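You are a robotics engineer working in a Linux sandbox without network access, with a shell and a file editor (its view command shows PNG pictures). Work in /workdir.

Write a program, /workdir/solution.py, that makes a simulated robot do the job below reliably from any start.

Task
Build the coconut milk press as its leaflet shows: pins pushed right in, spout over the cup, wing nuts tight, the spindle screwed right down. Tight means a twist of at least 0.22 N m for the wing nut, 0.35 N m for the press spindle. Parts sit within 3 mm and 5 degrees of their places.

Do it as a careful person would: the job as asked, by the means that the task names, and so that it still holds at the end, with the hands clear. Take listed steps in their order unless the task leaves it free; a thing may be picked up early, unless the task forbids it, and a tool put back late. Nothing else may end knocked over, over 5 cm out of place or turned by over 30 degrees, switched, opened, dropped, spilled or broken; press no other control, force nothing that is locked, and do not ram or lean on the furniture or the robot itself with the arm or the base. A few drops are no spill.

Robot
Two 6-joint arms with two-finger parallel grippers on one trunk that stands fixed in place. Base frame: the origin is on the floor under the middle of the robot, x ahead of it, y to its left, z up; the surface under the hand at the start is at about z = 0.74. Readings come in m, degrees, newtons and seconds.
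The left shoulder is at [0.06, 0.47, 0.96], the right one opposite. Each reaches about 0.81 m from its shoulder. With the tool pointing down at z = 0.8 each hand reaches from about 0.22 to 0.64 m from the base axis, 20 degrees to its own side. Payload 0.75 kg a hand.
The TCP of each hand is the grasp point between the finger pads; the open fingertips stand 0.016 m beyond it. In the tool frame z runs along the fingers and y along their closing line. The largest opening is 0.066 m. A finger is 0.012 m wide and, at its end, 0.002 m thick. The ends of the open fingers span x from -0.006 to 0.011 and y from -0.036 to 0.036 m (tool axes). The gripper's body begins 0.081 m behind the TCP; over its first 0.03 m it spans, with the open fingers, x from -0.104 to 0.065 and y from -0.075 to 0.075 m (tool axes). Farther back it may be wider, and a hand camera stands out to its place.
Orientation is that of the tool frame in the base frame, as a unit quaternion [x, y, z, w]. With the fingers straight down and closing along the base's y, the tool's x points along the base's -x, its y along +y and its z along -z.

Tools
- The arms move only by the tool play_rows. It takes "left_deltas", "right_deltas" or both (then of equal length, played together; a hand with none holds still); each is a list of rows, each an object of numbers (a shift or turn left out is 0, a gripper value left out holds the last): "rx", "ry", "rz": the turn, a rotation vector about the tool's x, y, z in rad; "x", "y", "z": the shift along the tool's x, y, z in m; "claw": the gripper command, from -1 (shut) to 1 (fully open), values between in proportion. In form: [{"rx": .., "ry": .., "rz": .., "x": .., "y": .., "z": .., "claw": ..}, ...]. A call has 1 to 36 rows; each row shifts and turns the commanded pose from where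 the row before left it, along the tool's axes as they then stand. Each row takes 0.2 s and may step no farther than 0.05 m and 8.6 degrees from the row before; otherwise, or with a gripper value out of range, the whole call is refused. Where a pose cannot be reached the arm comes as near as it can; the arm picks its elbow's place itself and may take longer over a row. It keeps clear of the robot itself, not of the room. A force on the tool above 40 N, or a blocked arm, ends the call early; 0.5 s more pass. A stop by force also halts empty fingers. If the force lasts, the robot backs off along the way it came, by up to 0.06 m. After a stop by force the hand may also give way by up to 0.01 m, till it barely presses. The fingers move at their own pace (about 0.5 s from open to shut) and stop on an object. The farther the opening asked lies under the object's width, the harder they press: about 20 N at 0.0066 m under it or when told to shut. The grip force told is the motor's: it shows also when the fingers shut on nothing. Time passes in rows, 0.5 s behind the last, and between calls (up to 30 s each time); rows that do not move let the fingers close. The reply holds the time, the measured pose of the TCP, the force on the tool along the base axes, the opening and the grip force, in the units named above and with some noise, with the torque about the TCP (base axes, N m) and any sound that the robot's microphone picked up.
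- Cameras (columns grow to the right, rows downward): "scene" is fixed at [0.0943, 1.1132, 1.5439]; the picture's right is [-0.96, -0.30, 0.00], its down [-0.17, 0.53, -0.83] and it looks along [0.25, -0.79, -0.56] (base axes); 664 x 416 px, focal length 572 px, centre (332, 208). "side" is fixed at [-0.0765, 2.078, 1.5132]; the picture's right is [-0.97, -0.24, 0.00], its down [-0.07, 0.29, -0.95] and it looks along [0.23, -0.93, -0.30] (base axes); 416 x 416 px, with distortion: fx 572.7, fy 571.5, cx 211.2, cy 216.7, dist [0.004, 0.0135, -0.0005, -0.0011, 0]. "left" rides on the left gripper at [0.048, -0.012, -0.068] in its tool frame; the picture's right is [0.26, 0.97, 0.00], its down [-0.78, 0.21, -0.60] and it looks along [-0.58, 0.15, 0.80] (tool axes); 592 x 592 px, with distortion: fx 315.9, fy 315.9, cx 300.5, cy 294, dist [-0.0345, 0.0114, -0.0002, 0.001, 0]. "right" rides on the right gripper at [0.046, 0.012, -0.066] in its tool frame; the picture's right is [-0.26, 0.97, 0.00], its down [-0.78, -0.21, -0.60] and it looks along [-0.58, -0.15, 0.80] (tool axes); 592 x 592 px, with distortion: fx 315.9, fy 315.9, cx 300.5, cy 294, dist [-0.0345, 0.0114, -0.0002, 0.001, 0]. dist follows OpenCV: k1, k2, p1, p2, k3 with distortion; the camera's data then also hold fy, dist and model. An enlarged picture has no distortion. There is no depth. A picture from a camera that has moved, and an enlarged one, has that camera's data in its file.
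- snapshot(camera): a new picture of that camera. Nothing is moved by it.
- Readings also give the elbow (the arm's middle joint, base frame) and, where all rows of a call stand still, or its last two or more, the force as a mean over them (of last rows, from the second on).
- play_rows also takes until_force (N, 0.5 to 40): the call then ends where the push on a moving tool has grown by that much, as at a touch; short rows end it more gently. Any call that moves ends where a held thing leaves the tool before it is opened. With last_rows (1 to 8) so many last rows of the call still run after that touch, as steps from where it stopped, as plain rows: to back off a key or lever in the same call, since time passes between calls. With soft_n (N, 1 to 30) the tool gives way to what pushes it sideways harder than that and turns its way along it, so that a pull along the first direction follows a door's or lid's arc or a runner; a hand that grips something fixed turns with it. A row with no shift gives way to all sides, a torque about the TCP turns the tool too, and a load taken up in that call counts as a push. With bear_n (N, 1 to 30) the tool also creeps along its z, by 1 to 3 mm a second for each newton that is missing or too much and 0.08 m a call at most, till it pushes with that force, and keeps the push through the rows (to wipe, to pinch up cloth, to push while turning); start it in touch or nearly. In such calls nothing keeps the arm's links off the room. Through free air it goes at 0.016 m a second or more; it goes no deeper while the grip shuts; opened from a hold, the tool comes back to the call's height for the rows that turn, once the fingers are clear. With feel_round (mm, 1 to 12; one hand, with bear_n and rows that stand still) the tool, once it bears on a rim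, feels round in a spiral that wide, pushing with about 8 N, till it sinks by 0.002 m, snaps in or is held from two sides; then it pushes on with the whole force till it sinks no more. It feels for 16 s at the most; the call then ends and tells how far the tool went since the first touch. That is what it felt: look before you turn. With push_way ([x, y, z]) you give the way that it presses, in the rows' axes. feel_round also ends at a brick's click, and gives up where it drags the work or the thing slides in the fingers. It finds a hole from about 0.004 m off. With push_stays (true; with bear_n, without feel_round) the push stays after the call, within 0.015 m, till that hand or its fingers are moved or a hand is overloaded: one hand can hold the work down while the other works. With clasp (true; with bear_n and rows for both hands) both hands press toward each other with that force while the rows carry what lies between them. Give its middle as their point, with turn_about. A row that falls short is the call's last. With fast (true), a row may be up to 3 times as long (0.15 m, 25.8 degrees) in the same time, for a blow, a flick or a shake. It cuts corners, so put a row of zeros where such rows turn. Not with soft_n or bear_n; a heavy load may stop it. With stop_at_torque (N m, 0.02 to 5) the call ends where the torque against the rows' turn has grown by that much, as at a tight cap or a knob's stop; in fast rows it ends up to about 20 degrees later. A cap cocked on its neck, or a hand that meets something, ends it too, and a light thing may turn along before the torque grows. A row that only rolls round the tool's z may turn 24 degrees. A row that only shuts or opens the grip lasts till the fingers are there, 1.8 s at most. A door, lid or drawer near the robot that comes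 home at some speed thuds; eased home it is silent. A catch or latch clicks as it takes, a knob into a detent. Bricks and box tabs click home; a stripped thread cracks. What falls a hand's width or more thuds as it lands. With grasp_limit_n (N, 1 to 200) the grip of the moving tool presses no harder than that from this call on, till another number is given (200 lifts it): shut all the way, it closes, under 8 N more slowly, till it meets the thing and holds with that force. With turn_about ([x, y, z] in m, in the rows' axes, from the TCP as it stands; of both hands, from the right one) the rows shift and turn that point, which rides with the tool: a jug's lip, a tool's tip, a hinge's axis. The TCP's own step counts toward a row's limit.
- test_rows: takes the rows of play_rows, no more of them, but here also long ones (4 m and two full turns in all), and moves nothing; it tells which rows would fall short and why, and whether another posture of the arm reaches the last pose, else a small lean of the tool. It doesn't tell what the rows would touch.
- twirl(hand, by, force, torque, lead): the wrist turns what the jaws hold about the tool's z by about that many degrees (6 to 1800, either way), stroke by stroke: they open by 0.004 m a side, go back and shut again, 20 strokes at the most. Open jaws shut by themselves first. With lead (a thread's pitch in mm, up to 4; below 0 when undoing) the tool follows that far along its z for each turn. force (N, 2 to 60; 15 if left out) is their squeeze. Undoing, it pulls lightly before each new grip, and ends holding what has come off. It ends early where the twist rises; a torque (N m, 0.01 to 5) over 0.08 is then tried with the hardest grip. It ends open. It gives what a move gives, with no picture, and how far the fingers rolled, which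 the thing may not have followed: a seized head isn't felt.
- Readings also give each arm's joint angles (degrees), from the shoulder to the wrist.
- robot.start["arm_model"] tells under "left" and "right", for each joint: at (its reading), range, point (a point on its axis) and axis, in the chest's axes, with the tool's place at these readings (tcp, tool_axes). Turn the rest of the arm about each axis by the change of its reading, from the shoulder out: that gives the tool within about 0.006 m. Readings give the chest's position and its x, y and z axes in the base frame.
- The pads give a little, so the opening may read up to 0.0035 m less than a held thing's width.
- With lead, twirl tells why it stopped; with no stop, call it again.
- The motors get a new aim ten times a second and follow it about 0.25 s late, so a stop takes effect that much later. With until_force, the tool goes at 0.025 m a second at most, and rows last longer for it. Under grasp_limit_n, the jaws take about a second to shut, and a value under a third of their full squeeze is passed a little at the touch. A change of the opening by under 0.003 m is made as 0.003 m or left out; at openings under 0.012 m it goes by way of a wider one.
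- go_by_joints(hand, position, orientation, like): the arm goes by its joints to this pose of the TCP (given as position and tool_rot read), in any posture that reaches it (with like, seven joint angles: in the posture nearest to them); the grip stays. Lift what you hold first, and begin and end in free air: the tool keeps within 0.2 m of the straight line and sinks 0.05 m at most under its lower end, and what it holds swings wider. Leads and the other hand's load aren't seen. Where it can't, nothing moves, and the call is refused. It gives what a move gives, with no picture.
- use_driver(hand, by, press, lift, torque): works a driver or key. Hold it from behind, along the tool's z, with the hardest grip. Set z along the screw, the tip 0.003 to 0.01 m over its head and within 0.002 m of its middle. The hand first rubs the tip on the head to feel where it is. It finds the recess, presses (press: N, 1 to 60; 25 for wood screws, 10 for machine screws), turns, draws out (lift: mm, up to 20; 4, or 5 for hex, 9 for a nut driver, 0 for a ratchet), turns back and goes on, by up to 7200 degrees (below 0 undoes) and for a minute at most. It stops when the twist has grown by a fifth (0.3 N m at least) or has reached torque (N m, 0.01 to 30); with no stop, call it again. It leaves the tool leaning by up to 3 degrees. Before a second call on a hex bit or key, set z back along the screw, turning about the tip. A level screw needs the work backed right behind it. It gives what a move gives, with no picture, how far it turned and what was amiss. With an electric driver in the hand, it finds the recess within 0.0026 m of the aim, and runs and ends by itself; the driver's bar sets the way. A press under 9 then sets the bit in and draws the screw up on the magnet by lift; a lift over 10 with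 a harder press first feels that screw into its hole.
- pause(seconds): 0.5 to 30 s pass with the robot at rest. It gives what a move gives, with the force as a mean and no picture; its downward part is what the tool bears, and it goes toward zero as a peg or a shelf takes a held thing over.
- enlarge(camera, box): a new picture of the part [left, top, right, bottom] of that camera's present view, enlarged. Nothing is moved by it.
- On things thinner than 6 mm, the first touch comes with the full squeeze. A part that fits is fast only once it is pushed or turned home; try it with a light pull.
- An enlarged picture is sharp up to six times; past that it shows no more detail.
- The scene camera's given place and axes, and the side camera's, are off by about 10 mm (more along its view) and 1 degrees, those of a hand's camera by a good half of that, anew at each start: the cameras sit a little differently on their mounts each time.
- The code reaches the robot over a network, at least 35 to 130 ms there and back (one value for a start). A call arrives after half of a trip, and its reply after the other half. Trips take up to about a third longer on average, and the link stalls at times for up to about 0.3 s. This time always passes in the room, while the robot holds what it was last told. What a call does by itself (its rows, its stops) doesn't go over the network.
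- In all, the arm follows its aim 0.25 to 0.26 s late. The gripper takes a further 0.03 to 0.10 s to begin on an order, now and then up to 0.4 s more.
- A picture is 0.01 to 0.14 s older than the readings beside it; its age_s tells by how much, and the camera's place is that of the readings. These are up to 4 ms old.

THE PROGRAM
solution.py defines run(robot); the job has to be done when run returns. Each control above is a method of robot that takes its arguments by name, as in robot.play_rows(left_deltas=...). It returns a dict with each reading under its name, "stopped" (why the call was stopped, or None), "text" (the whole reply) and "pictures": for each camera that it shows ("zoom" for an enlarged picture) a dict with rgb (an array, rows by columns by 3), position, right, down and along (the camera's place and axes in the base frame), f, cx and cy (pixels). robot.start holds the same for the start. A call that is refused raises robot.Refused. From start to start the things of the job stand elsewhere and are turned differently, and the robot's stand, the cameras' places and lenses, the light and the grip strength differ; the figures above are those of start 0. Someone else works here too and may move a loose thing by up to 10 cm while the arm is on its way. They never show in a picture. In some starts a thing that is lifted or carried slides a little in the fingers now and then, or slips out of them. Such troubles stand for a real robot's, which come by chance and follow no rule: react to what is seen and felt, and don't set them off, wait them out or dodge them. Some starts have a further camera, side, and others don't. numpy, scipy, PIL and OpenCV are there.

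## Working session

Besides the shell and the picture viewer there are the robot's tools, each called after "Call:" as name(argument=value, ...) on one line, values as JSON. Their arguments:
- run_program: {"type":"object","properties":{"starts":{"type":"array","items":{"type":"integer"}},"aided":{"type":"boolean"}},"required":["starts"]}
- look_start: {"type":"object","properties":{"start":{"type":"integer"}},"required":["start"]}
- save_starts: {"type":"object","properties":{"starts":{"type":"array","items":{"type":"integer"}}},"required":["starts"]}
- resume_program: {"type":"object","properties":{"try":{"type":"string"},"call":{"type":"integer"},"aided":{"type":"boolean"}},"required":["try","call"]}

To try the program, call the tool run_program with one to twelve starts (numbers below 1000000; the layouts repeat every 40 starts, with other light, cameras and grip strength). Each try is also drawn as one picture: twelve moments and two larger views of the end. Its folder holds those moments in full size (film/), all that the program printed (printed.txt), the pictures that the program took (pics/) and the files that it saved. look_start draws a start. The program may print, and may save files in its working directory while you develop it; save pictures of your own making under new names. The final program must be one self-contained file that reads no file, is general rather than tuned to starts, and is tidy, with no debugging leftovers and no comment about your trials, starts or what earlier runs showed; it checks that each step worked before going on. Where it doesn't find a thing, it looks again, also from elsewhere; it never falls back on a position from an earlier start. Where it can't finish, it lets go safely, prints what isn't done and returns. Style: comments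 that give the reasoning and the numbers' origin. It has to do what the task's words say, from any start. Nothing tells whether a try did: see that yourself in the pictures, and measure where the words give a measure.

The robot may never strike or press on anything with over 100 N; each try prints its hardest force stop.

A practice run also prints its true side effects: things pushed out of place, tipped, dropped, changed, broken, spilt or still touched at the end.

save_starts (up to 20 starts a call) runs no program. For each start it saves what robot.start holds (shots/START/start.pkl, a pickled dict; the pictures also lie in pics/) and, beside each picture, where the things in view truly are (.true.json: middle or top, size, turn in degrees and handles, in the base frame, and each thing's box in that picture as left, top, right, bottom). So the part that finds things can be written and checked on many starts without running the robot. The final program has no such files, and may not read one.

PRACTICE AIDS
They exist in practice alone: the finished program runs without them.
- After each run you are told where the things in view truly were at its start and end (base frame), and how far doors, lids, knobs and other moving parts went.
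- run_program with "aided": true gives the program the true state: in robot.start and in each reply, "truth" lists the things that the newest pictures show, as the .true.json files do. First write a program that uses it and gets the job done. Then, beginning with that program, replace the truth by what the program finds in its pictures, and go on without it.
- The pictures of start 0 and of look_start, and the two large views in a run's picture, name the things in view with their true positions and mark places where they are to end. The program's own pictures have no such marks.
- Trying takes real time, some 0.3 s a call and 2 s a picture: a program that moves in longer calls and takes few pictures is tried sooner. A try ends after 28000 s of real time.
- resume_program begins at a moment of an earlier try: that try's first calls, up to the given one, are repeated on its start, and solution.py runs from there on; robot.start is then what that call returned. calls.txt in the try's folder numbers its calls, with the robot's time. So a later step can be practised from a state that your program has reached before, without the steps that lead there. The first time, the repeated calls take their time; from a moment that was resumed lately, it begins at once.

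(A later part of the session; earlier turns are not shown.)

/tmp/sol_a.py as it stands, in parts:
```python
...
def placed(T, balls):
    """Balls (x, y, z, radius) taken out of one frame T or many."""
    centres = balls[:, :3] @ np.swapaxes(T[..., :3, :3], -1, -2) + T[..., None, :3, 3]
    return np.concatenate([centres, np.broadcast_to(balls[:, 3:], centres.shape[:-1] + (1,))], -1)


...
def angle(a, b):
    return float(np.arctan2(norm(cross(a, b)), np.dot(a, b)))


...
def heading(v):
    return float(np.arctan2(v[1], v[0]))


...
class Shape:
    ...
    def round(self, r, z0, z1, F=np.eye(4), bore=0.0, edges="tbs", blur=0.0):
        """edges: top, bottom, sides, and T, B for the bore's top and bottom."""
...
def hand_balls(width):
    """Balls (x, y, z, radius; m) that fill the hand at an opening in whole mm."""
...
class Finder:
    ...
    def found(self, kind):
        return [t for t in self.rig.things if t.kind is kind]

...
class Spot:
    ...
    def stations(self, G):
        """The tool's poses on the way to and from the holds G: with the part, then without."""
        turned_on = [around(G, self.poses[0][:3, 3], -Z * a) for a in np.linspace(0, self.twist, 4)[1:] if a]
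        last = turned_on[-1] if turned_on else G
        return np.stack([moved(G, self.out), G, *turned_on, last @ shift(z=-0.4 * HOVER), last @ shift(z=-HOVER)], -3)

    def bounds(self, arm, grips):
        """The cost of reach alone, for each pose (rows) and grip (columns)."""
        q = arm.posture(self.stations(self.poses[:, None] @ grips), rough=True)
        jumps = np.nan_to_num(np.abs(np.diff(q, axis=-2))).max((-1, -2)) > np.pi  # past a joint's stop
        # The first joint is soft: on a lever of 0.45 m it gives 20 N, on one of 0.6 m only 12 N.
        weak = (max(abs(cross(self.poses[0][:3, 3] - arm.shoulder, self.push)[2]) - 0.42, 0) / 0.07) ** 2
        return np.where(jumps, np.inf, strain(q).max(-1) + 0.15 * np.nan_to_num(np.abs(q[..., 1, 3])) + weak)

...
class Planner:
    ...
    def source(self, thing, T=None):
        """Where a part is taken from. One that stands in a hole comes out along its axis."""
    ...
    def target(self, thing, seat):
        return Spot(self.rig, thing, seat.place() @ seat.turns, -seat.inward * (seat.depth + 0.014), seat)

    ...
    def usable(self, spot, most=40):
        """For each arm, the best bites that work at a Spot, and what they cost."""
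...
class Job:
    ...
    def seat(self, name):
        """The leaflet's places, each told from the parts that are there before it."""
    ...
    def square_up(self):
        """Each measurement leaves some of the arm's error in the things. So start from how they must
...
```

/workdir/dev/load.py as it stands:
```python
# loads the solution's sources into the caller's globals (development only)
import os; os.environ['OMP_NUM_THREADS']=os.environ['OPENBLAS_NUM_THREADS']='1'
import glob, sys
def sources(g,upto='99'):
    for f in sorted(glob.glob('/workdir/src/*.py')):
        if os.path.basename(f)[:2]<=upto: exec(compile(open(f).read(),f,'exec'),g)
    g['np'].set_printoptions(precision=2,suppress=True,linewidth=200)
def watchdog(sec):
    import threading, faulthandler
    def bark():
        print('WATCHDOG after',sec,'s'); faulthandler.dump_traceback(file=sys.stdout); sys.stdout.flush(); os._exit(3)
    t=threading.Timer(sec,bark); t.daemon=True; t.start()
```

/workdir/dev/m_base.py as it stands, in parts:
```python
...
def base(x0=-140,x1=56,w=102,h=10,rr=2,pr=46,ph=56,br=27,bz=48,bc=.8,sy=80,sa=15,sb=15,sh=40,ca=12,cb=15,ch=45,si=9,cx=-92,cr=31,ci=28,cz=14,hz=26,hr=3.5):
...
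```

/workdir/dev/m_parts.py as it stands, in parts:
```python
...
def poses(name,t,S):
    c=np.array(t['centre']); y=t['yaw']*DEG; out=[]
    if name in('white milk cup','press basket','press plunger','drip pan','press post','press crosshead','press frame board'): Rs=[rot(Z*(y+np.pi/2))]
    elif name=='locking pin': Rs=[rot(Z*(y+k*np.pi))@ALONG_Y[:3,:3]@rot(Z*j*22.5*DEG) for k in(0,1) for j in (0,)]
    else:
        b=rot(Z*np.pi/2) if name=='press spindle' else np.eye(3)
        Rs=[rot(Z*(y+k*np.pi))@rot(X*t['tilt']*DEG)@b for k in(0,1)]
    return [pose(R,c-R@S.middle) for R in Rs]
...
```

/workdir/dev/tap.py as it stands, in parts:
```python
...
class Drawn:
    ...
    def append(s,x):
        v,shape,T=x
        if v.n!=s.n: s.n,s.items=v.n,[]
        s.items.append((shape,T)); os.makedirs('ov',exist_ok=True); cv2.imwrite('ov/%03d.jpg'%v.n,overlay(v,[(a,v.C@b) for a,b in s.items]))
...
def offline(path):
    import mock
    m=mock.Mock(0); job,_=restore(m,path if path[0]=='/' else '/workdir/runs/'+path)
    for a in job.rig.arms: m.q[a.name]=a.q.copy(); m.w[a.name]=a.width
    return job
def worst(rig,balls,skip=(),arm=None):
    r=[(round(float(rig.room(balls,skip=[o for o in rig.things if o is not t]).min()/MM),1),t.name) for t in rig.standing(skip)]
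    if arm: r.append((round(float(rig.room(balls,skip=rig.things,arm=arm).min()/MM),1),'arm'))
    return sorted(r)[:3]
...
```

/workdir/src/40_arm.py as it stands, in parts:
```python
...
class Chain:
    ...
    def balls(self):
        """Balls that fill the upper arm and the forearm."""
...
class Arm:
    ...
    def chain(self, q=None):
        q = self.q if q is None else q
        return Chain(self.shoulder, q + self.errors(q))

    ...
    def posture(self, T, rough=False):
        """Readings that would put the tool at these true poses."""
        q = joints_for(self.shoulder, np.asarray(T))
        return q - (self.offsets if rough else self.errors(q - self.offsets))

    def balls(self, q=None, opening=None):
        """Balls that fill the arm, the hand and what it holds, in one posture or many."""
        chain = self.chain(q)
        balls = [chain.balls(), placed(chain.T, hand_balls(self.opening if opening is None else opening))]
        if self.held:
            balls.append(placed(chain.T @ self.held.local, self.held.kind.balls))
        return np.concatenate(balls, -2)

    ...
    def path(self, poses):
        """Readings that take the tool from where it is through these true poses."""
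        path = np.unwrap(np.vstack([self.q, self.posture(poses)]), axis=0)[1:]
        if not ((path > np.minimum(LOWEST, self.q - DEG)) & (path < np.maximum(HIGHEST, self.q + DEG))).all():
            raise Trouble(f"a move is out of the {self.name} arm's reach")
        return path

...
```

```bash
cd /workdir; W=175 dev/lg 040_start38 "## spindle" | head -90
```

```text
## spindle
spindle plan 1.56 False ('right', ([ 0., 0., 55.]), 24, 15, 11, ([ 0.41, -0.12, 0.76])) 6.7s
 v204 hover 0.87 [-0.71 0.43 -0.84 1.64 -4.65 0.87]
 width 23.2 of 24.0 [-1.24 -0.12 -0.47 -0. 0.2 0.04]
 v205 hold 0.68 share 0.46 [ 0.31 -1.05 0.77 0.09 0.31 0.09]
 v206 hold 0.71 share 0.46 [ 0.03 0.02 -0.03 0.02 -0.08 0. ]
 v207 close spindle 0.97 [ 429.64 -151.23 759.28] tilt 90
 put down 0.97 [ 0.65 0.77 -1.25 0.19 -0.07 0. ]
spindle plan 1.09 False ('right', ([ 0., 0., 55.]), 24, 4, 4, ([ 0.38, -0.12, 0.76])) 8.6s
 v208 hover 0.86 [ 0.11 0.13 -0.71 -0.2 0.28 -0.02]
 width 23.2 of 24.0 [ 0.03 -0.12 2.06 -0.15 0.04 0.15]
 v209 hold 0.74 share 0.51 [-0.22 0.16 0.33 0.05 -0.17 0.1 ]
 v210 hold 0.76 share 0.51 [ 0.03 0.05 0.01 -0.05 0.09 -0.1 ]
 v211 close spindle 0.88 [ 416.67 -147.38 759.04] tilt 90
 put down 0.88 [ 1.94 1.18 -0.68 -6.99 6.66 -0.19]
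spindle plan 1.15 False ('right', ([ 0., 0., 55.]), 24, 5, 4, ([ 0.44, -0.12, 0.76])) 7.7s
 v212 hover 0.88 [-0.27 0.13 -0.88 -0.42 0.29 -0.27]
 width 23.2 of 24.0 [ 0.95 -0.22 2.51 0.06 -0.1 0.21]
 v213 hold 0.77 share 0.51 [-0.36 0.35 0.66 0.24 0.05 0.09]
 v214 hold 0.80 share 0.51 [ 0.01 -0. -0.09 0.55 0.26 0.02]
 v215 close spindle 0.90 [ 474.51 -137.45 759.46] tilt 91
 put down 0.90 [ 2.1 0.99 -0.95 -7.74 6.15 -0.32]
spindle plan 1.11 False ('right', ([ 0., 0., 55.]), 24, 5, 4, ([ 0.39, -0.11, 0.76])) 7.1s
 v216 hover 0.89 [-0.12 1.18 -1. -0.16 -0.07 -0.11]
 width 23.2 of 24.0 [-1.28 -1.22 -0.13 -0.19 0.32 -0. ]
 v217 hold 0.79 share 0.49 [ 0.38 -0.09 0.7 0.02 -0.05 -0.35]
 v218 hold 0.78 share 0.49 [-0.04 -0.02 -0. -0.05 -0.02 0.08]
 v219 close spindle 0.89 [ 425.87 -137. 759.41] tilt 91
 put down 0.89 [ 0.55 0.22 -0.09 0.68 0.13 0.09]
Trouble: the spindle doesn't come to lie within reach.
spindle plan 1.08 False ('right', ([ 0., 0., 55.]), 24, 5, 4, ([ 0.41, -0.1 , 0.76])) 8.4s
 v220 hover 0.81 [-0.01 0.15 -1.34 -0.54 0.14 -0.11]
 width 23.2 of 24.0 [-0.31 -1.73 -0.21 -0.23 -0.05 -0.08]
 v221 hold 0.77 share 0.49 [-0.04 0.02 0.67 -0.36 0.04 -0.33]
 v222 hold 0.80 share 0.49 [ 0.02 0.02 0.06 -0.02 0.12 -0.06]
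 v223 close spindle 0.92 [ 445.19 -129.35 759.02] tilt 91
 put down 0.92 [ 0.14 0.05 -0.33 0.78 0.1 0.18]
spindle plan 1.07 False ('right', ([ 0., 0., 55.]), 24, 5, 4, ([ 0.4 , -0.11, 0.76])) 8.7s
 v224 hover 0.84 [-0.35 -0.24 -0.97 -0.76 0.47 -0.27]
 width 23.2 of 24.0 [-0.64 0.18 0.45 0.01 0.14 -0.07]
 v225 hold 0.77 share 0.49 [-0.22 0.08 0.33 0.04 -0.3 0.13]
 v226 hold 0.80 share 0.49 [ 0.03 0.01 -0.04 -0.03 -0.02 -0.04]
 v227 close spindle 0.93 [ 433.61 -131.59 759.07] tilt 90
 put down 0.93 [ 1.47 1.14 -0.45 -6.55 6.44 0.1 ]
spindle plan 1.18 False ('right', ([ 0., 0., 55.]), 24, 11, 11, ([ 0.39, -0.11, 0.76])) 8.7s
 v228 hover 0.82 [-0.18 0.55 -0.92 -1.44 1.27 -0.64]
 width 23.2 of 24.0 [ 0.34 0.05 1.26 0.08 0.03 -0.07]
 v229 hold 0.66 share 0.49 [-0.03 0.09 0.45 0.66 -1.07 0.31]
 v230 hold 0.68 share 0.50 [-0.05 -0.03 -0.08 0.39 -0.17 0.14]
 v231 close spindle 0.87 [ 421.11 -131.47 758.42] tilt 90
 put down 0.87 [-0.56 1.05 -1.47 -0.05 -0.19 -0.24]
spindle plan 1.23 False ('right', ([ 0., 0., 55.]), 24, 11, 11, ([ 0.42, -0.1 , 0.76])) 9.5s
 v232 hover 0.83 [ 0.49 0.03 -0.54 -0.13 -0.28 -0.09]
 width 23.2 of 24.0 [ 0.75 -0.29 0.77 -0.12 -0.08 0.1 ]
 STOP 1079 stopped in row 4 (right hand): the held thing left the tool; the commanded pose is now the measured one
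Trouble: the right arm stopped: stopped in row 4 (right hand): the held thing left the tool; the commanded pose is now the measured one.
spindle 0.8s [(0.84, [411, -129, 756]), (0.83, [411, -129, 756]), (0.51, [468, -168, 759]), (0.5, [468, -168, 759]), (0.17, [329, -242, 751])]
 v234 close spindle 0.91 [ 412.88 -129.75 758.29] tilt 90
spindle plan 1.24 False ('right', ([ 0., 0., 55.]), 24, 11, 11, ([ 0.43, -0.11, 0.76])) 9.6s
 v235 hover 0.82 [ 0.26 -1.04 -1.34 -0.41 0.92 0.05]
 width 23.2 of 24.0 [ 1.29 -0.1 2.15 0.02 -0.3 -0.15]
 v236 hold 0.62 share 0.50 [-0.28 0.07 0.89 -0.2 -0.26 0.31]
 v237 hold 0.67 share 0.49 [ 0.01 -0.05 -0.52 3.19 1.11 0.13]
 v238 close spindle 0.95 [ 456.58 -142.91 759.02] tilt 90
 put down 0.95 [ 0.8 0.27 -0.7 -2.14 3.46 -0.06]
spindle plan 0.97 False ('right', ([ 0., 0., 50.]), 24, 1, 4, ([ 0.43, -0.1 , 0.76])) 6.5s
 v239 hover 0.84 [ 0.02 0.29 -0.7 -0.34 0.36 -0.19]
 width 23.2 of 24.0 [-0.27 0.71 0.29 0.22 -0.14 0.39]
 v240 hold 0.73 share 0.50 [-0. -0.11 0.35 -0.01 -0.1 0.22]
 v241 hold 0.71 share 0.49 [-0.05 0.04 0.1 0.14 0.06 0.09]
 v242 close spindle 0.95 [ 448.65 -140.05 759.2 ] tilt 91
 put down 0.95 [ 0.02 -0.59 -0.59 0.68 -0.06 0.17]
spindle plan 1.08 False ('right', ([ 0., 0., 55.]), 24, 5, 4, ([ 0.41, -0.11, 0.76])) 7.3s
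 v243 hover 0.85 [-0.3 0.37 -1.18 -0.62 0.48 -0.22]
 width 23.2 of 24.0 [-1.42 0.81 0.01 0.12 0.17 0.48]
 v244 hold 0.77 share 0.49 [ 0.24 -0.4 0.48 0.05 -0.33 -0.37]
 v245 hold 0.79 share 0.49 [-0.03 -0.02 0.02 0.08 -0.01 0.02]
 v246 close spindle 0.90 [ 432.52 -141.91 759.01] tilt 91
 put down 0.90 [ 0.08 -0.2 -0.66 0.51 0.11 -0.01]
spindle plan 1.10 False ('right', ([ 0., 0., 55.]), 24, 5, 4, ([ 0.39, -0.12, 0.76])) 7.1s
 v247 hover 0.82 [-0.03 0.05 -1.09 -0.58 0.49 -0.18]
 width 23.2 of 24.0 [-1.05 1.08 0.72 0.07 0.12 0.19]
 v248 hold 0.77 share 0.49 [-0.06 -0.03 0.8 -0.03 0.03 0. ]
 v249 hold 0.83 share 0.49 [ 0. -0.01 0.03 0.03 0.03 -0. ]
 v250 close spindle 0.88 [ 424.78 -145.58 758.97] tilt 90
 put down 0.88 [ 0.36 -0.5 -0.66 0.28 0.49 -0. ]
Trouble: the spindle doesn't come to lie within reach.
spindle plan 1.15 False ('right', ([ 0., 0., 55.]), 24, 5, 4, ([ 0.41, -0.13, 0.76])) 7.7s
 v251 hover 0.86 [-1.42 1.17 -0.6 -0.13 -0.65 -0.04]
 width 23.2 of 24.0 [-0.08 -1.04 0.84 -0.2 0.12 -0.07]
```

```bash
cd /workdir; cat src/70_plan.py
```

```text
# ---------------------------------------------------------------- choosing holds

HOVER = 0.045  # the open hand waits this far behind a hold, where its camera sees the part
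TWIST = 60 * DEG  # a thread is turned so far before it is let go: twice what it takes to catch


class Seat:
    """A place in the press. place() gives the part's pose there, and any of so many turns about
    its z will do. It goes in along 'way', with its point 'tip' first (part's frame, mm), for the
    last 'depth' mm. The guides are the things that it has to meet; it stays with the first.
    It is pushed with 'force' (N) at most, and wriggled in circles of 'wriggle' mm if it sticks.
    From there a part with a thread is screwed down by 'travel' mm."""

    def __init__(self, name, kind, place, guides, depth, turns=None, tip=(0, 0, 0), way=-Z, radius=0.05,
                 force=6.0, wriggle=1.0, travel=0.0):
        self.name, self.kind, self.place, self.guides = name, kind, place, guides
        self.depth, self.tip, self.way, self.radius = depth * MM, np.array(tip) * MM, way, radius
        self.force, self.wriggle, self.travel = force, wriggle * MM, travel * MM
        self.turns = kind.symmetries if turns is None else np.array([turn(Z, 2 * np.pi * k / turns) for k in range(turns)])

    @property
    def inward(self):
        return self.place()[:3, :3] @ self.way

    def variant(self, T):
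        """The allowed turn that comes nearest to the pose T."""
        return min(self.turns, key=lambda S: norm(change(self.place() @ S, T)[3:]))

    def short(self, thing):
        """How far a part still has to go."""
        return (carry(self.place(), self.tip) - carry(thing.T, self.tip)) @ self.inward

    def entered(self, thing, depth):
        """Whether a part is in line with its seat, and has gone in by so much."""
        beside = norm(cross(change(thing.T, self.place(), self.tip)[:3], self.inward))
        return beside < 4 * MM and self.short(thing) < self.depth - depth


class Spot:
    """Poses of a part (n, 4, 4) at which a hand is to take or leave it, with the way that the part
    comes out from there. Tells what each bite costs there, for either arm."""

    def __init__(self, rig, thing, poses, out=0.03 * Z, seat=None):
        self.rig, self.thing, self.poses, self.out = rig, thing, poses, out
        self.twist = TWIST if seat and seat.travel else 0.0
        self.push = seat.inward if seat and seat.kind is PIN else 0 * Z
        self.bites = [bite for bite in thing.kind.bites if not (seat and bite.rough)]

    def stations(self, G):
        """The tool's poses on the way to and from the holds G: with the part, then without."""
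        turned_on = [around(G, self.poses[0][:3, 3], -Z * a) for a in np.linspace(0, self.twist, 4)[1:] if a]
        last = turned_on[-1] if turned_on else G
        return np.stack([moved(G, self.out), G, *turned_on, last @ shift(z=-0.4 * HOVER), last @ shift(z=-HOVER)], -3)

    def bounds(self, arm, grips):
        """The cost of reach alone, for each pose (rows) and grip (columns)."""
        q = arm.posture(self.stations(self.poses[:, None] @ grips), rough=True)
        jumps = np.nan_to_num(np.abs(np.diff(q, axis=-2))).max((-1, -2)) > np.pi  # past a joint's stop
        # The first joint is soft: on a lever of 0.45 m it gives 20 N, on one of 0.6 m only 12 N.
        weak = (max(abs(cross(self.poses[0][:3, 3] - arm.shoulder, self.push)[2]) - 0.42, 0) / 0.07) ** 2
        return np.where(jumps, np.inf, strain(q).max(-1) + 0.15 * np.nan_to_num(np.abs(q[..., 1, 3])) + weak)

    def best(self, arm, grip, opening, bounds):
        """The least whole cost of a grip, and the pose that it belongs to."""
        order = [i for i in np.argsort(bounds)[:8] if np.isfinite(bounds[i])]
        if not order:
            return np.inf, None
        T = self.stations(self.poses[order] @ grip)
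        balls = np.concatenate([arm.chain(arm.posture(T, rough=True)).balls(), placed(T, hand_balls(opening))], -2)
        stout = balls[0, 0, :, 3] > 14 * MM  # the hand's body needs more room than its fingers
        fingers, body = (self.rig.room(balls[:, :, part], skip=[self.thing]).min(1) for part in (~stout, stout))
        tight = 2 * np.clip(1 - fingers / (9 * MM), 0, 1) ** 2 + 2 * np.clip(1 - body / (18 * MM), 0, 1) ** 2
        tight += 4 * (fingers < 0.5 * MM)  # the soft arm lets a finger graze, but that is the last resort
        cost = np.where((fingers > -2 * MM) & (body > 2 * MM), bounds[order] + tight, np.inf)
        return cost.min(), self.poses[order[cost.argmin()]] if np.isfinite(cost.min()) else None


class Plan:
    """Take a part from a Spot, where it has the pose 'start', with this arm and bite, and leave it at 'end'."""

    def __init__(self, cost, source=None, arm=None, bite=None, start=None, end=None):
        self.cost, self.source, self.arm, self.bite, self.start, self.end = cost, source, arm, bite, start, end


def cheapest(plans):
    return min(plans, key=lambda plan: plan.cost)


class Planner:
    def __init__(self, rig):
        self.rig = rig
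        self.random = np.random.default_rng(0)

    def source(self, thing, T=None):
        """Where a part is taken from. One that stands in a hole comes out along its axis."""
        T, out = thing.T if T is None else T, 0.03 * Z
        corners = carry(T, thing.shape.corners)
        gap = (corners[:, 2] - self.rig.top(corners, 3 * MM)).min()
        if -7 * MM < gap < 4 * MM:  # it does lie on that top; the gap is an error of the look
            T = moved(T, -gap * Z)
        if thing.kind in (POST, SPINDLE, PLUNGER) and T[2, 2] > 0.9:
            sunk = self.rig.room(placed(T, np.array([[0, 0, z, 0] for z in np.arange(5, 70, 5) * MM])), skip=[thing])
            out = T[:3, 2] * (0.075 if sunk < 0.015 else 0.03)
        return Spot(self.rig, thing, T @ thing.kind.symmetries, out)

    def target(self, thing, seat):
        return Spot(self.rig, thing, seat.place() @ seat.turns, -seat.inward * (seat.depth + 0.014), seat)

    def move(self, source, target, arms=None, bites=None, limit=np.inf):
        """The cheapest way to take a part from one Spot to another in one hold."""
        bites = bites or target.bites
        grips, penalties = np.array([b.G for b in bites]), np.array([b.penalty for b in bites])
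        plan = Plan(limit)
        for arm in arms or self.rig.arms:
            here, there = source.bounds(arm, grips), target.bounds(arm, grips)
            least = here.min(0) + there.min(0) + penalties
            for i in np.argsort(least):
                if least[i] >= plan.cost:
                    break
                first, start = source.best(arm, grips[i], bites[i].opening, here[:, i])
                if first + there[:, i].min() + penalties[i] < plan.cost:
                    second, end = target.best(arm, grips[i], bites[i].opening, there[:, i])
                    if first + second + penalties[i] < plan.cost:
                        plan = Plan(first + second + penalties[i], source, arm, bites[i], start, end)
        return plan

    def onward(self, arm, spot, extra=0.0):
        """The best of a Spot's poses for the part that an arm holds already; None if none will do."""
        grip = inv(arm.held.local)
        return spot.best(arm, grip, arm.bite.opening, spot.bounds(arm, grip[None])[:, 0] + extra)[1]

    def aside(self, arm):
        """A pose in which a held part can be put down: one that it rests in, or else as it hangs."""
        thing = arm.held
        hanging = pose(thing.T[:3, :3])
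        for rests in (None, [moved(hanging, -carry(hanging, thing.shape.corners)[:, 2].min() * Z)]):
            poses = np.array([T @ S for T, S in zip(self.free_places(thing, rests=rests), itertools.cycle(thing.kind.symmetries))])
            if len(poses):
                extra = norm(poses[:, :3, 3] - thing.T[:3, 3], axis=1) + (poses @ inv(thing.local))[:, 2, 2]
                if (T := self.onward(arm, Spot(self.rig, thing, poses), extra)) is not None:
                    return T
        raise Trouble(f"there is no room to put the {thing.name} down")

    def usable(self, spot, most=40):
        """For each arm, the best bites that work at a Spot, and what they cost."""
        usable = {}
        for arm in self.rig.arms:
            bounds = spot.bounds(arm, np.array([b.G for b in spot.bites]))
            costs = [spot.best(arm, b.G, b.opening, bounds[:, i])[0] + b.penalty for i, b in enumerate(spot.bites)]
            usable[arm] = [(costs[i], spot.bites[i]) for i in np.argsort(costs)[:most] if np.isfinite(costs[i])]
        return usable

    def free_places(self, thing, keep_off=None, rests=None):
        """Poses in which a part can be put down: flat on one top, and well clear of the rest.
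        The table is sure to be there only between the boards' outer edges."""
        rig, kind = self.rig, thing.kind
        corners = np.vstack([carry(t.T, t.shape.corners) for t in rig.things if t.kind in TOPS])
        heights = np.array([carry(rest, kind.weight)[2] for rest in kind.rests])
        if not rests:
            rests = kind.rests[:1] if kind.stands and kind is not POST else [r for r, h in zip(kind.rests, heights) if h < 1.1 * heights.min()]
        # Every other place is drawn from the middle, where both arms reach.
        places = self.random.uniform(corners.min(0), corners.max(0), (int(2500 + 120000 * thing.shape.size), 3))
        places[::2, :2] = self.random.normal((0.38, 0), (0.08, 0.17), places[::2, :2].shape)
        places[:, 2] = rig.top(places)
        poses = np.array([lying(kind, rests[i % len(rests)], self.random.uniform(0, 2 * np.pi), p) for i, p in enumerate(places)])
        balls = placed(poses, kind.balls[:40])
        rim = balls[..., None, :3] + (balls[..., None, 3:] + 0.01) * np.array([X, Y, -X, -Y])
        flat = (rig.top(rim) == places[:, None, None, 2]) & ((rim > corners.min(0)) & (rim < corners.max(0)))[..., :2].all(-1)
        flat = flat.all((1, 2))
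        poses = poses[flat][rig.room(balls[flat] + [0, 0, 0.021, 0.018], skip=[thing]) > 0]
        return [T for T in poses if not (keep_off and keep_off(T[:3, 3]))][:500]

    def detour(self, source, target=None, keep_off=None, near=None):
        """Where no one hold will do: the cheapest way to put the part down so that it can be taken
        anew to the target. With no target any easy place will do, best one near a point or the part."""
        thing = source.thing
        near = (target or source).poses[0][:3, 3] if near is None else near
        ends = [self.usable(spot) for spot in (source, target) if spot]
        rated = []
        for T in self.free_places(thing, keep_off):
            spot = self.source(thing, T)
            costs = [min([np.min(spot.bounds(arm, np.array([b.G for _, b in usable])).min(0) + [c for c, _ in usable])
                          for arm, usable in end.items() if usable], default=np.inf) for end in ends]
            rated.append((sum(costs) + norm(T[:3, 3] - thing.T[:3, 3]) + 2 * norm(T[:3, 3] - near), spot))
        best = Plan(np.inf)
        for least, spot in sorted(rated, key=lambda r: r[0])[:25]:
            if least < best.cost + 0.5:
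                plan = self.move(source, spot, bites=[b for usable in ends[0].values() for _, b in usable])
                if plan.arm and target:
                    plan.cost += self.move(spot, target, bites=[b for usable in ends[1].values() for _, b in usable]).cost
                elif plan.arm:
                    plan.cost += 3 * norm(plan.end[:3, 3] - near)
                best = cheapest([best, plan])
        return best

    def toward(self, seat, things):
        """The next move that brings one of these parts toward a seat, and whether it ends there.
        With each detour that a part has made already, another has to promise more."""
        sources = [self.source(thing) for thing in things]
        direct = cheapest(self.move(source, self.target(source.thing, seat)) for source in sources)
        gain = 1.5 + 2 * max(thing.detours for thing in things)
        if direct.cost > gain + 1.5:
            detour = cheapest(self.detour(source, self.target(source.thing, seat)) for source in sources)
            if detour.cost + gain < direct.cost:
                return detour, False
        if direct.arm:
            return direct, True
        return cheapest(self.detour(source, near=np.array([0.35, 0, TABLE])) for source in sources), False
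```

```bash
cd /workdir; sed -n 1,155p src/45_things.py
```

```text
# ---------------------------------------------------------------- kinds of things, and things

PAD_X = 3.8  # the middle of a fingertip along the tool's x, mm
ROUGH = 1.5  # the penalty of holds that only serve to get a part out of an awkward spot


class Bite:
    """A way to hold a part: the tool's pose G in the part's frame, the point between the pads,
    the part's width there and the opening to come with (mm), and a penalty for weak holds."""

    def __init__(self, G, centre, width, opening, penalty):
        self.G, self.centre, self.width, self.opening, self.penalty = G, centre, width, opening, penalty
        self.rough = penalty >= ROUGH


class Kind:
    """A sort of thing. It looks the same after each of so many turns about its z; weight is the
    height of its centre of mass (mm), squeeze the limit of the grip on it (N). One that 'stands'
    is upright unless it has fallen. The points 'paint' (mm) lie in its part of that colour. Bright
    steel mirrors the table and shows only some of its edges: that share is its clarity. play is
    how loosely it sits in the press (mm, degrees)."""

    def __init__(self, name, shape, turns=1, weight=0, count=1, stands=True, squeeze=200, colour=None, paint=(),
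                 clarity=1.0, play=(0.8, 0.5)):
        self.name, self.shape, self.count, self.stands, self.squeeze = name, shape, count, stands, squeeze
        self.colour, self.paint, self.clarity, self.play = colour, np.array(paint) * MM, clarity, play
        self.weight = weight * MM * Z
        self.symmetries = np.array([turn(Z, 2 * np.pi * k / turns) for k in range(turns)])
        self.balls = part_balls(shape) if len(shape.points) else None
        self.bites = []

    def bite(self, centre, closing, width, depth, room=6, penalty=0.0, floor=None):
        """Allow all directions of the fingers round a closing line that let them come straight in,
        with so much room at each side, till their tips are 'depth' past the centre. Beside a low
        wall they go on down till they touch the height 'floor'."""
        centre, closing = np.array(centre) * MM, unit(closing)
        opening = int(min(width + 2 * room, WIDEST / MM))
        first = unit(cross(closing, X)) if abs(closing[2]) > 0.9 else -Z
        for a, side in itertools.product(np.arange(0, 360, 10) * DEG, (1, -1)):
            G = frame(rot(closing * a) @ first, side * closing, centre) @ shift(-PAD_X * MM, 0, (depth - TIP) * MM)
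            way_in = np.array([G @ shift(z=-back * MM) for back in (0, 6, 12, 20, 30)])
            coming = placed(way_in, hand_balls(opening)).reshape(-1, 4)
            shut = placed(G, hand_balls(int(np.ceil(width))))
            gaps = [(self.shape.gap(balls[:, :3]) - balls[:, 3]).min() for balls in (coming, shut)]
            lenses = self.shape.gap(carry(G, np.array([[47, y, -67] for y in (-12, 12)]) * MM)).min()
            if gaps[0] > 2.5 * MM and gaps[1] > -1.2 * MM and lenses > 32 * MM:  # nearer things blind the camera
                sink = floor * MM - (shut[:, 2] - shut[:, 3]).min() - MM if floor else 0
                self.bites.append(Bite(moved(G, sink * Z), centre, width, opening, penalty))
        return self

    def rests(self):
        """The poses in which it stays on a level top at z = 0, upright first if that is one."""
        hull, rests = ConvexHull(self.shape.corners), []
        for plane in sorted(hull.equations, key=lambda p: p[2]):
            down = plane[:3]
            foot = self.weight - (down @ self.weight + plane[3]) * down
            stands = (hull.equations @ [*foot, 1]).max() < 0.02 * MM
            if stands and all((self.symmetries[:, :3, :3] @ -R[2, :3] @ down).max() < np.cos(12 * DEG) for R in rests):
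                R = swing(down, -Z) if down[2] < 0.999 else rot(np.pi * X)
                rests.append(pose(R, -R @ foot))
        return rests


ROUND = 24  # a round part is tried at so many turns

BASE = Kind("base", base_shape())
for _a in np.arange(0, 360, 30) * DEG:
    BASE.bite(41.2 * level(_a) + 54 * Z, level(_a), 21.5, 2, penalty=0.5, floor=RECESS_Z)
for _a in np.arange(120, 241, 30) * DEG:
    BASE.bite(30.5 * level(_a) + (CUP_X, 0, 20), level(_a), 3, 1, penalty=ROUGH, floor=PLATE)
for _y in (POST_Y, -POST_Y):
    BASE.bite((1.85, _y, 34), X, 36.3, 7)
BOARD_PAINT = [(x, y, 8) for x in range(-135, 136, 45) for y in range(-110, 111, 44)]
FRAME_BOARD = Kind("frame board", board_shape(True), colour="wood", paint=BOARD_PAINT)
BASKET_BOARD = Kind("basket board", board_shape(False), 2, colour="wood", paint=BOARD_PAINT)
LEAFLET = Kind("leaflet", leaflet_shape())
# The cup is thin plastic, so it gets less than half of the full squeeze.
CUP = Kind("cup", cup_shape(), ROUND, 15, squeeze=8).bite((0, 0, 26), Y, 54, 9)
PAN = Kind("pan", pan_shape(), 1, 12, play=(0.6, (0.4, 0.4, 2)))
for _a in np.arange(-150, 151, 15) * DEG:
    PAN.bite(58.5 * level(_a) + 24 * Z, level(_a), 3, 7, room=5)
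BASKET = Kind("basket", basket_shape(), ROUND, 32).bite((0, 41.5, 54), Y, 2, 10, room=8)
PLUNGER = Kind("plunger", plunger_shape(), ROUND, 20).bite((0, 0, 60), Y, 22, 10)
POST = Kind("post", post_shape(), 2, 75, 2, clarity=0.9, play=((1, 1, 0.4), (1, 1, 1.5)))
for _closing in (X, Y):  # the lower the hold, the less a knock on the foot swings the post
    POST.bite((0, 0, 85), _closing, 16, 9).bite((0, 0, 115), _closing, 16, 9, penalty=0.4)
PIN = Kind("pin", pin_shape(), 8, -6, 2, False, colour="brass", paint=[(0, 0, z) for z in (-16, -12, -8, -4)])
PIN.bite((0, 0, -13), Y, 14.3, 3).bite((0, 0, -13), Y, 14.3, 1.5, room=3.5, penalty=0.9)
PIN.bite((0, 0, 5.9), Z, 50.6, 2, room=5, penalty=ROUGH)
CROSSHEAD = Kind("crosshead", crosshead_shape(), 2, 9, colour="red",
                 paint=[(x, y, 12) for x in (-8, 8) for y in (-90, -65, -40, 40, 65, 90)], play=((2, 2, 0.5), (0.3, 0.3, 1.2)))
CROSSHEAD.bite((0, 0, 9), X, 34, 5)
NUT = Kind("wing nut", nut_shape(), 2, 9, 2, False, colour="brass",
           paint=[(s * x, s * y, z) for s in (1, -1) for x, y, z in ((14, 0, 15), (6.5, 0, 6), (0, 6.5, 6))])
NUT.bite((0, 0, 7.5), Y, 17.8, 4, room=5).bite((0, 0, 19), X, 41.5, 4)
NUT.bite((0, 0, 6.65), Z, 13.3, 0, room=4, penalty=ROUGH).bite((0, 0, 2), X, 18.1, 2, room=4, penalty=ROUGH)
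NUT.rests.insert(1, shift(z=8.9 * MM) @ turn(X, np.pi / 2))  # its hub has flats, so it also lies level
SPINDLE = Kind("spindle", spindle_shape(), 2, 58, stands=False, clarity=0.78, colour="black",
               paint=[(0, s * y, 77) for s in (1, -1) for y in (37, 42, 47)])
SPINDLE.bite((0, 0, 50), Y, 24, 6).bite((0, 0, 60), X, 24, 8)
SPINDLE.bite((0, 22.5, 77), Z, 13, 3, room=4, penalty=ROUGH).bite((0, 40, 77), Z, 15.8, 3, room=5, penalty=2 * ROUGH)
for _a in np.array([60, 75, 90, 105, 120]) * DEG:
    SPINDLE.bite((0, 0, 55), level(_a), 24, 2.5, room=4, penalty=0.7)
FIXTURES = (FRAME_BOARD, BASKET_BOARD, LEAFLET)
PARTS = (PAN, CROSSHEAD, POST, BASKET, PLUNGER, CUP, SPINDLE, PIN, NUT)
# The level tops that parts can lie on: two corners and the height.
TOPS = {kind: (np.array([-0.15, -0.125]), np.array([0.15, 0.125]), BOARD) for kind in (FRAME_BOARD, BASKET_BOARD)}
TOPS[BASE] = np.array([-0.129, -0.101]), np.array([0.065, 0.101]), PLATE * MM
# Where parts may stand in the frame board's holders.
HOLDERS = {POST: [[shift(100 * MM, y * MM, BOARD)] for y in (85, 25)],
           SPINDLE: [[shift(85 * MM, -60 * MM, 9.6 * MM) @ turn(Z, a * DEG) for a in range(0, 180, 12)]]}


class Thing:
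    """A thing in the room. Its pose 'local' is relative to its anchor: the arm that holds it, the
    thing that it sits in, or none."""

    def __init__(self, kind, T):
        self.kind, self.shape, self.name = kind, kind.shape, kind.name
        self.anchor, self.local = None, T
        self.seat = None  # the name of its place in the press, once it is there
        self.detours = 0  # how often it has been put down to be taken anew

    @property
    def T(self):
        return self.local if self.anchor is None else self.anchor.T @ self.local

    @T.setter
    def T(self, T):
        self.local = T if self.anchor is None else inv(self.anchor.T) @ T

    @property
    def middle(self):
        return carry(self.T, self.shape.middle)

    def attach(self, anchor):
        T = self.T
        self.anchor = anchor
        self.T = T


class Lost(Trouble):
    """A thing isn't where it was thought to be."""

    def __init__(self, thing):
        super().__init__(f"the {thing.name} isn't where it was seen")
        self.thing = thing


def obstacle(name, *box):
    """A box (mm, base frame) to keep out of."""
    return Thing(Kind(name, box_shape(*box)), np.eye(4))
```

```bash
cd /workdir; export OMP_NUM_THREADS=1 OPENBLAS_NUM_THREADS=1; cat > /tmp/a.py <<'E'
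import sys; sys.path.append('/workdir/dev')
from tap import *
np.set_printoptions(precision=3,suppress=True)
job=offline('040_start38/ck_rightnut.pkl'); rig=job.rig; P=job.planner
job.square_up()
sp=job.finder.found(SPINDLE)[0]; seat=job.seat('spindle')
print('spindle',sp.T[:3,3].round(3).tolist(),sp.T[:3,2].round(2).tolist(),'seat',seat.place()[:3,3].round(3).tolist(), 'base',job.finder.base.T[:3,3].round(3).tolist(),heading(job.finder.base.T[:3,0])/DEG)
src=P.source(sp); tg=P.target(sp,seat)
for name,s in (('src',src),('tg',tg)):
    u=P.usable(s)
    for arm,l in u.items(): print(name,arm.name,len(l),[(round(float(c),1),int(b.centre[2]*1e3),int(angle(b.G[:3,2],-Z)/DEG)) for c,b in l[:12]])
print(len(SPINDLE.bites))
E
python /tmp/a.py; grep -n "spindle" runs/040_start38/log.txt | head -8 | cut -c1-200; grep -n "^tow" runs/040_start38/log.txt | cut -c1-220
```

```text
spindle [0.678, -0.358, 0.757] [-0.49, 0.87, 0.0] seat [0.426, 0.037, 0.889] base [0.426, 0.037, 0.74] -5.777387374705935
src left 0 []
src right 40 [(1.0, 55, 90), (1.0, 55, 90), (1.1, 55, 90), (1.1, 55, 90), (1.2, 55, 80), (1.2, 55, 80), (1.2, 55, 80), (1.2, 55, 80), (1.4, 55, 70), (1.4, 55, 69), (1.4, 55, 100), (1.4, 55, 100)]
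tg left 40 [(0.1, 60, 19), (0.1, 60, 20), (0.2, 50, 69), (0.2, 50, 70), (0.2, 50, 70), (0.2, 50, 69), (0.2, 60, 70), (0.2, 60, 69), (0.2, 60, 70), (0.2, 60, 69), (0.2, 50, 80), (0.2, 50, 80)]
tg right 6 [(0.4, 60, 50), (0.4, 60, 50), (1.4, 60, 59), (1.4, 60, 59), (2.4, 60, 59), (2.4, 60, 59)]
396
29:spindle 7.6s [(0.73, [653, -320, 758]), (0.73, [653, -320, 758]), (0.69, [652, -324, 761]), (0.51, [623, -260, 758]), (0.34, [349, 240, 755])]
30:  v24 close spindle 0.89 [ 657.46 -320.8   757.25] tilt 90
626:## spindle
627:spindle plan 1.56 False ('right', array([ 0.,  0., 55.]), 24, 15, 11, array([ 0.41, -0.12,  0.76])) 6.7s
632:  v207 close spindle 0.97 [ 429.64 -151.23  759.28] tilt 90
634:spindle plan 1.09 False ('right', array([ 0.,  0., 55.]), 24, 4, 4, array([ 0.38, -0.12,  0.76])) 8.6s
639:  v211 close spindle 0.88 [ 416.67 -147.38  759.04] tilt 90
641:spindle plan 1.15 False ('right', array([ 0.,  0., 55.]), 24, 5, 4, array([ 0.44, -0.12,  0.76])) 7.7s
42:tow 137.34070392412784 ('left', array([-0.11, -0.03,  0.02]), array([0.42, 0.04]), np.float64(7.830476626972314), ['pin'])
49:tow 137.34070392412784 ('left', array([-0.11, -0.03,  0.02]), array([0.42, 0.04]), np.float64(7.830476626972314), [])
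57:tow 52.892177049827055 ('left', array([-0.04,  0.  ,  0.05]), array([0.42, 0.03]), np.float64(7.825460856489065), [])
74:tow 25.139110914817724 ('left', array([0.  , 0.04, 0.05]), array([0.42, 0.03]), np.float64(7.223901134824666), [])
91:tow 15.211271106976225 ('right', array([ 0.  , -0.08,  0.03]), array([0.42, 0.04]), np.float64(8.405680935964813), [])
100:tow 8.397795822191203 None
```

```bash
cd /workdir; export OMP_NUM_THREADS=1 OPENBLAS_NUM_THREADS=1; cat >> /tmp/a.py <<'E'
arm=rig.arms[1]
B=[b for b in tg.bites if abs(b.G[1,1])>.99 and abs(b.centre[2]-.05)<1e-3]
bd=tg.bounds(arm,np.array([b.G for b in B]))
for b,x in zip(B,bd.T):
    i=np.argmin(x); G=tg.poses[i]@b.G; T=tg.stations(G); q=arm.posture(T,rough=True)
    if b.G[0,2]>0: print(int(angle(b.G[:3,2],-Z)/DEG),np.isfinite(x).sum(),round(x[i],2),'head %.0f'%(heading(G[:3,2])/DEG), 'case up' if G[2,0]<0 else 'case down', worst(rig,np.concatenate([arm.chain(q).balls(),placed(T,hand_balls(b.opening))],-2),skip=[sp]) if np.isfinite(x[i]) else '')
for t in rig.things:
    if t.kind is NUT: print(t.T[:3,3],heading(t.T[:3,0])/DEG)
E
python /tmp/a.py | tail -22; cat src/80_tow.py
```

```text
149 0 inf head 174 case up 
149 0 inf head 174 case down 
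140 0 inf head 174 case up 
140 0 inf head 174 case down 
130 0 inf head 174 case up 
130 0 inf head 174 case down 
120 0 inf head 174 case up 
120 0 inf head 174 case down 
109 0 inf head 174 case up 
109 0 inf head 174 case down 
100 0 inf head 174 case up 
100 0 inf head 174 case down 
90 0 inf head 174 case up 
90 0 inf head 174 case down 
80 0 inf head 174 case up 
80 0 inf head 174 case down 
69 0 inf head 174 case up 
69 0 inf head 174 case down 
59 0 inf head 174 case down 
50 0 inf head 174 case down 
[0.43 0.12 0.91] -22.20431322374998
[ 0.42 -0.04  0.91] 23.172987383447094


# ---------------------------------------------------------------- bringing the base within reach

# The most that it takes to slide the base (N), and the point and radius of gyration of its friction.
DRAG, DRAG_CENTRE, GYRATION = 22.0, -0.025 * X, 0.095
EASY_REACH = 0.52  # level distance from a shoulder up to which the hand turns freely over the press


class Tower:
    """The nuts and the spindle have to be turned from above, which the arms can do only near the
    robot. So the empty base is first slid nearer, between the boards."""

    def __init__(self, rig, hands, planner):
        self.rig, self.hands, self.planner = rig, hands, planner
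        self.base = hands.finder.base
        self.fixed = []  # parts that no hold gets out of the way
        corners = rectangle(-130, 66, -102, 102) * MM
        self.rim = np.array([[*(a + (b - a) * t), 0.004] for a, b in zip(corners, np.roll(corners, -1, 0)) for t in np.arange(16) / 16])

    def awkwardness(self, T):
        """Each screw should be within one arm's easy reach. Leaning, the hand gets about 0.1 m
        farther: that has to do for each board's arm to bring its parts to the farther socket."""
        screws = carry(T, np.array([[0, y, 0] for y in (-POST_Y, 0, POST_Y)]) * MM)
        far = np.array([norm((screws - arm.shoulder)[:, :2], axis=1) for arm in self.rig.arms]) - EASY_REACH
        excess = np.maximum(np.r_[far.min(0), far.max(1) - 0.13], 0)
        return ((excess / 0.025) ** 2).sum() + (heading(T[:3, 0]) / (15 * DEG)) ** 2

    def course(self, handle, way):
        """The base's poses while one of its points is drawn along a straight way."""
        poses = [self.base.T]
        n = int(norm(way) / 0.025) + 1
        for _ in range(n):
            at = carry(poses[-1], handle)
            arm = (at - carry(poses[-1], DRAG_CENTRE)) * [1, 1, 0]
            poses.append(nudged(poses[-1], np.r_[way, cross(arm, way) / (GYRATION ** 2 + arm @ arm)] / n, at))
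        return np.array(poses)

    def in_the_way(self, poses):
        """The things that the base would come near."""
        points = placed(poses[1:], np.column_stack([self.rim, np.zeros(len(self.rim))]))[..., :3].reshape(-1, 3)
        now = carry(self.base.T, self.rim)
        near = []
        for thing in self.rig.standing([self.base]):
            if norm(thing.middle - self.base.middle) < thing.shape.size + 0.35:
                before, after = (thing.shape.gap(carry(inv(thing.T), np.vstack([p, p + 0.008 * Z]))).min() for p in (now, points))
                if after < min(0.03 if thing.kind in (PIN, NUT) else 0.008, before - 0.001):  # fingers need room there
                    near.append(thing)
        return near

    def clearing(self, thing, poses):
        """The plan that puts a part down well off the base's course."""
        low, high = (corner + sign * (thing.shape.size + 0.045) for corner, sign in zip(TOPS[BASE], (-1, 1)))

        def on_course(point):
            local = np.array([carry(inv(T), point)[:2] for T in poses])
            return ((local > low) & (local < high)).all(1).any()

        return self.planner.detour(self.planner.source(thing), keep_off=on_course)

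    def choose(self):
        """The best pull as (cost, bite, way, poses, parts to clear away first), or None."""
        rig, base = self.rig, self.base
        boards = [t.middle[0] for t in rig.things if t.kind in (FRAME_BOARD, BASKET_BOARD)] or [base.middle[0]]
        # The boards lie about 50 mm from the table's edge, so the base's front may pass theirs by
        # 80 mm and stand safely. And the pins need room between it and the robot.
        nearest = max(np.mean(boards) - 0.1, 0.385)
        spot = Spot(rig, base, base.T[None], 0 * Z)
        handles = {}
        for arm, usable in self.planner.usable(spot, None).items():
            for cost, bite in usable:
                handles.setdefault(tuple(bite.centre), []).append((cost, arm, bite))
        options = []
        for centre, dx, dy in itertools.product(handles, np.arange(-0.24, 0.01, 0.015), np.arange(-0.12, 0.125, 0.015)):
            poses = self.course(centre, way := np.array([dx, dy, 0]))
            if poses[-1][0, 3] > nearest and abs(heading(poses[-1][:3, 0])) < max(abs(heading(base.T[:3, 0])), 30 * DEG):
                options.append((self.awkwardness(poses[-1]) + 3 * norm(way), handles[centre], poses))
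        best = (self.awkwardness(base.T) - 0.8, None, None, None, [])
        for least, holds, poses in sorted(options, key=lambda o: o[0])[:1500]:
            if least >= best[0]:
                break
            near = self.in_the_way(poses)
            for cost, arm, bite in holds if all(t.kind in PARTS and t not in self.fixed for t in near) else ():
                path = np.unwrap(arm.posture(poses @ bite.G), axis=0)
                ends = (poses[[0, -1]] @ bite.G)[:, :3, 3]
                waist = abs(cross(ends[0] - arm.shoulder, unit(ends[1] - ends[0]))[2])  # the pull's lever about it
                cost = least + len(near) + 0.3 * (cost + strain(path).max()) + 2 * max(waist - 0.4, 0)
                if cost < best[0] and rig.room(arm.balls(path, bite.opening), [base, *near]).min() > 0.004:
                    best = (cost, arm, bite, poses, near)
        return best[1:]

    def pull(self, arm, bite, poses):
        """The soft arm would trail by some 50 mm under the friction, so it is told a force too, which
        is raised till the base slides. Where the waist is too weak for that, the arm saws to and fro
        along its own length: a sliding thing gives way to a small push from the side."""
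        base = self.base
        self.rig.make_room(arm, arm.posture(poses @ bite.G))
        self.hands.close_on(Plan(0, Spot(self.rig, base, base.T[None]), arm, bite, base.T))
        tools = np.array([between(a, b, k / 6) for a, b in zip(poses, poses[1:]) for k in range(6)] + [poses[-1]]) @ inv(poses[0]) @ arm.T
        way = unit(change(tools[0], tools[-1])[:3])
        # Lifting by a socket takes a quarter of the weight off the table; a low wall wants a push down.
        lift = 5 * Z if bite.width > 30 else -3 * Z
        drag, along, stalls = DRAG / 3, 0, 0
        with contextlib.suppress(Trouble):  # if the base slips from the fingers, this pull is over
            for k in range(45):
                saw = unit((arm.T[:3, 3] - arm.shoulder) * [1, 1, 0]) * (-1) ** k * (stalls > 0)
                goal = moved(tools[min(along + 4, len(tools) - 1)], 6 * MM * saw)
                arm.press([goal] * 3, [drag * way + 12 * saw + lift] * 3)
                before, along = along, int(norm((tools - arm.T)[:, :3, 3], axis=1).argmin())
                print('   pull %d/%d drag %.0f stalls %d' % (along, len(tools), drag, stalls), (arm.T - tools[along])[:3, 3] / MM, arm.force, 'w %.1f' % (arm.width / MM))
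                stalls += along <= before and (stalls > 0 or drag == DRAG)
                drag = np.clip(drag + np.interp(along - before, (0, 2, 4, 7), (3, 0, 0, -3)), 0, DRAG / 2 if stalls else DRAG)
                if along >= len(tools) - (6 if stalls else 2) or stalls > 8 or abs(arm.width / MM - bite.width) > 6:
                    break
        arm.relax()
        arm.tried = None
        base.T = moved(tools[along] @ inv(tools[0]) @ poses[0], (arm.T - tools[along])[:3, 3] * [1, 1, 0])
        arm.grip(bite.opening * MM)
        arm.line(arm.T @ shift(z=-HOVER), step=0.012)
```

```bash
cd /workdir; grep -h "thread:" runs/040_*/log.txt runs/037_*/log.txt | sed 's/  */ /g' | cut -c1-60 | head -50 | paste - - 
```

```text
 thread: short -0.2 rise 0.1 [ 1. 1.9 -5.1]	 thread: short 0.3 rise 0.3 [ 6.7 5.4 -8.9]
 thread: short 0.4 rise 0.1 [ 2.5 2.9 -10.4]	 thread: short -2.1 rise 0.2 [ 1.2 1.4 -4.8]
 thread: short -1.4 rise 0.1 [ 5.9 5.4 -8.7]	 thread: short -0.2 rise 0.2 [ 3.2 8.1 -9.1]
 thread: short -0.8 rise 0.2 [ 1.6 3.3 -5.6]	 thread: short -0.0 rise 0.1 [ 7.1 6.3 -9.5]
 thread: short -0.3 rise 0.4 [ 5.1 5. -10.5]	 thread: short -0.9 rise 0.4 [ 1.4 1.9 -6.9]
 thread: short -1.5 rise 0.1 [ 3.8 2.3 -6.9]	 thread: short -1.1 rise -0.1 [ 0.8 2.5 -5.1]
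 thread: short -0.4 rise 0.5 [-1.9 -5.2 -8.2]	 thread: short -1.1 rise 0.0 [ 4. 3.3 -8.7]
 thread: short -0.8 rise 1.3 [ -4.3 -12.9 -9.3]	 thread: short -1.0 rise -0.1 [ 5.8 5.3 -9.5]
 thread: short -1.4 rise 0.4 [ 2.9 6.2 -10.2]	 thread: short -0.9 rise -0.1 [-0.7 -1.4 -7.4]
 thread: short -0.9 rise -0.2 [ 5.2 4.7 -8.3]	 thread: short -0.0 rise 0.3 [ 3.3 6.2 -10.1]
 thread: short -0.7 rise 0.3 [ 1.8 4. -5. ]	 thread: short -1.2 rise -11.8 [ 0. 0.8 -1.3]
 thread: short -1.3 rise -0.1 [-1.9 -2.2 -4.4]	 thread: short 1.8 rise 0.3 [ 5. 3.5 -9.2]
 thread: short -2.2 rise 0.0 [ 3.1 7.8 -9.8]	 thread: short -0.8 rise 0.2 [ 2.1 2.5 -5.6]
 thread: short -0.4 rise 0.1 [ 3.2 4.6 -8.3]	 thread: short -0.1 rise -0.3 [ 3.8 5.4 -8.2]
 thread: short -0.7 rise 0.7 [ 2.7 5. -6.1]	 thread: short -0.3 rise 0.1 [ 7.5 7.1 -11.2]
 thread: short -1.2 rise 0.2 [ 0. 0.3 -3. ]	 thread: short -0.5 rise 0.6 [-1.3 -4.6 -6.9]
 thread: short -0.6 rise 0.1 [ 7.1 8.1 -8.9]	 thread: short -0.7 rise 0.2 [ 5.6 8.3 -12.5]
```

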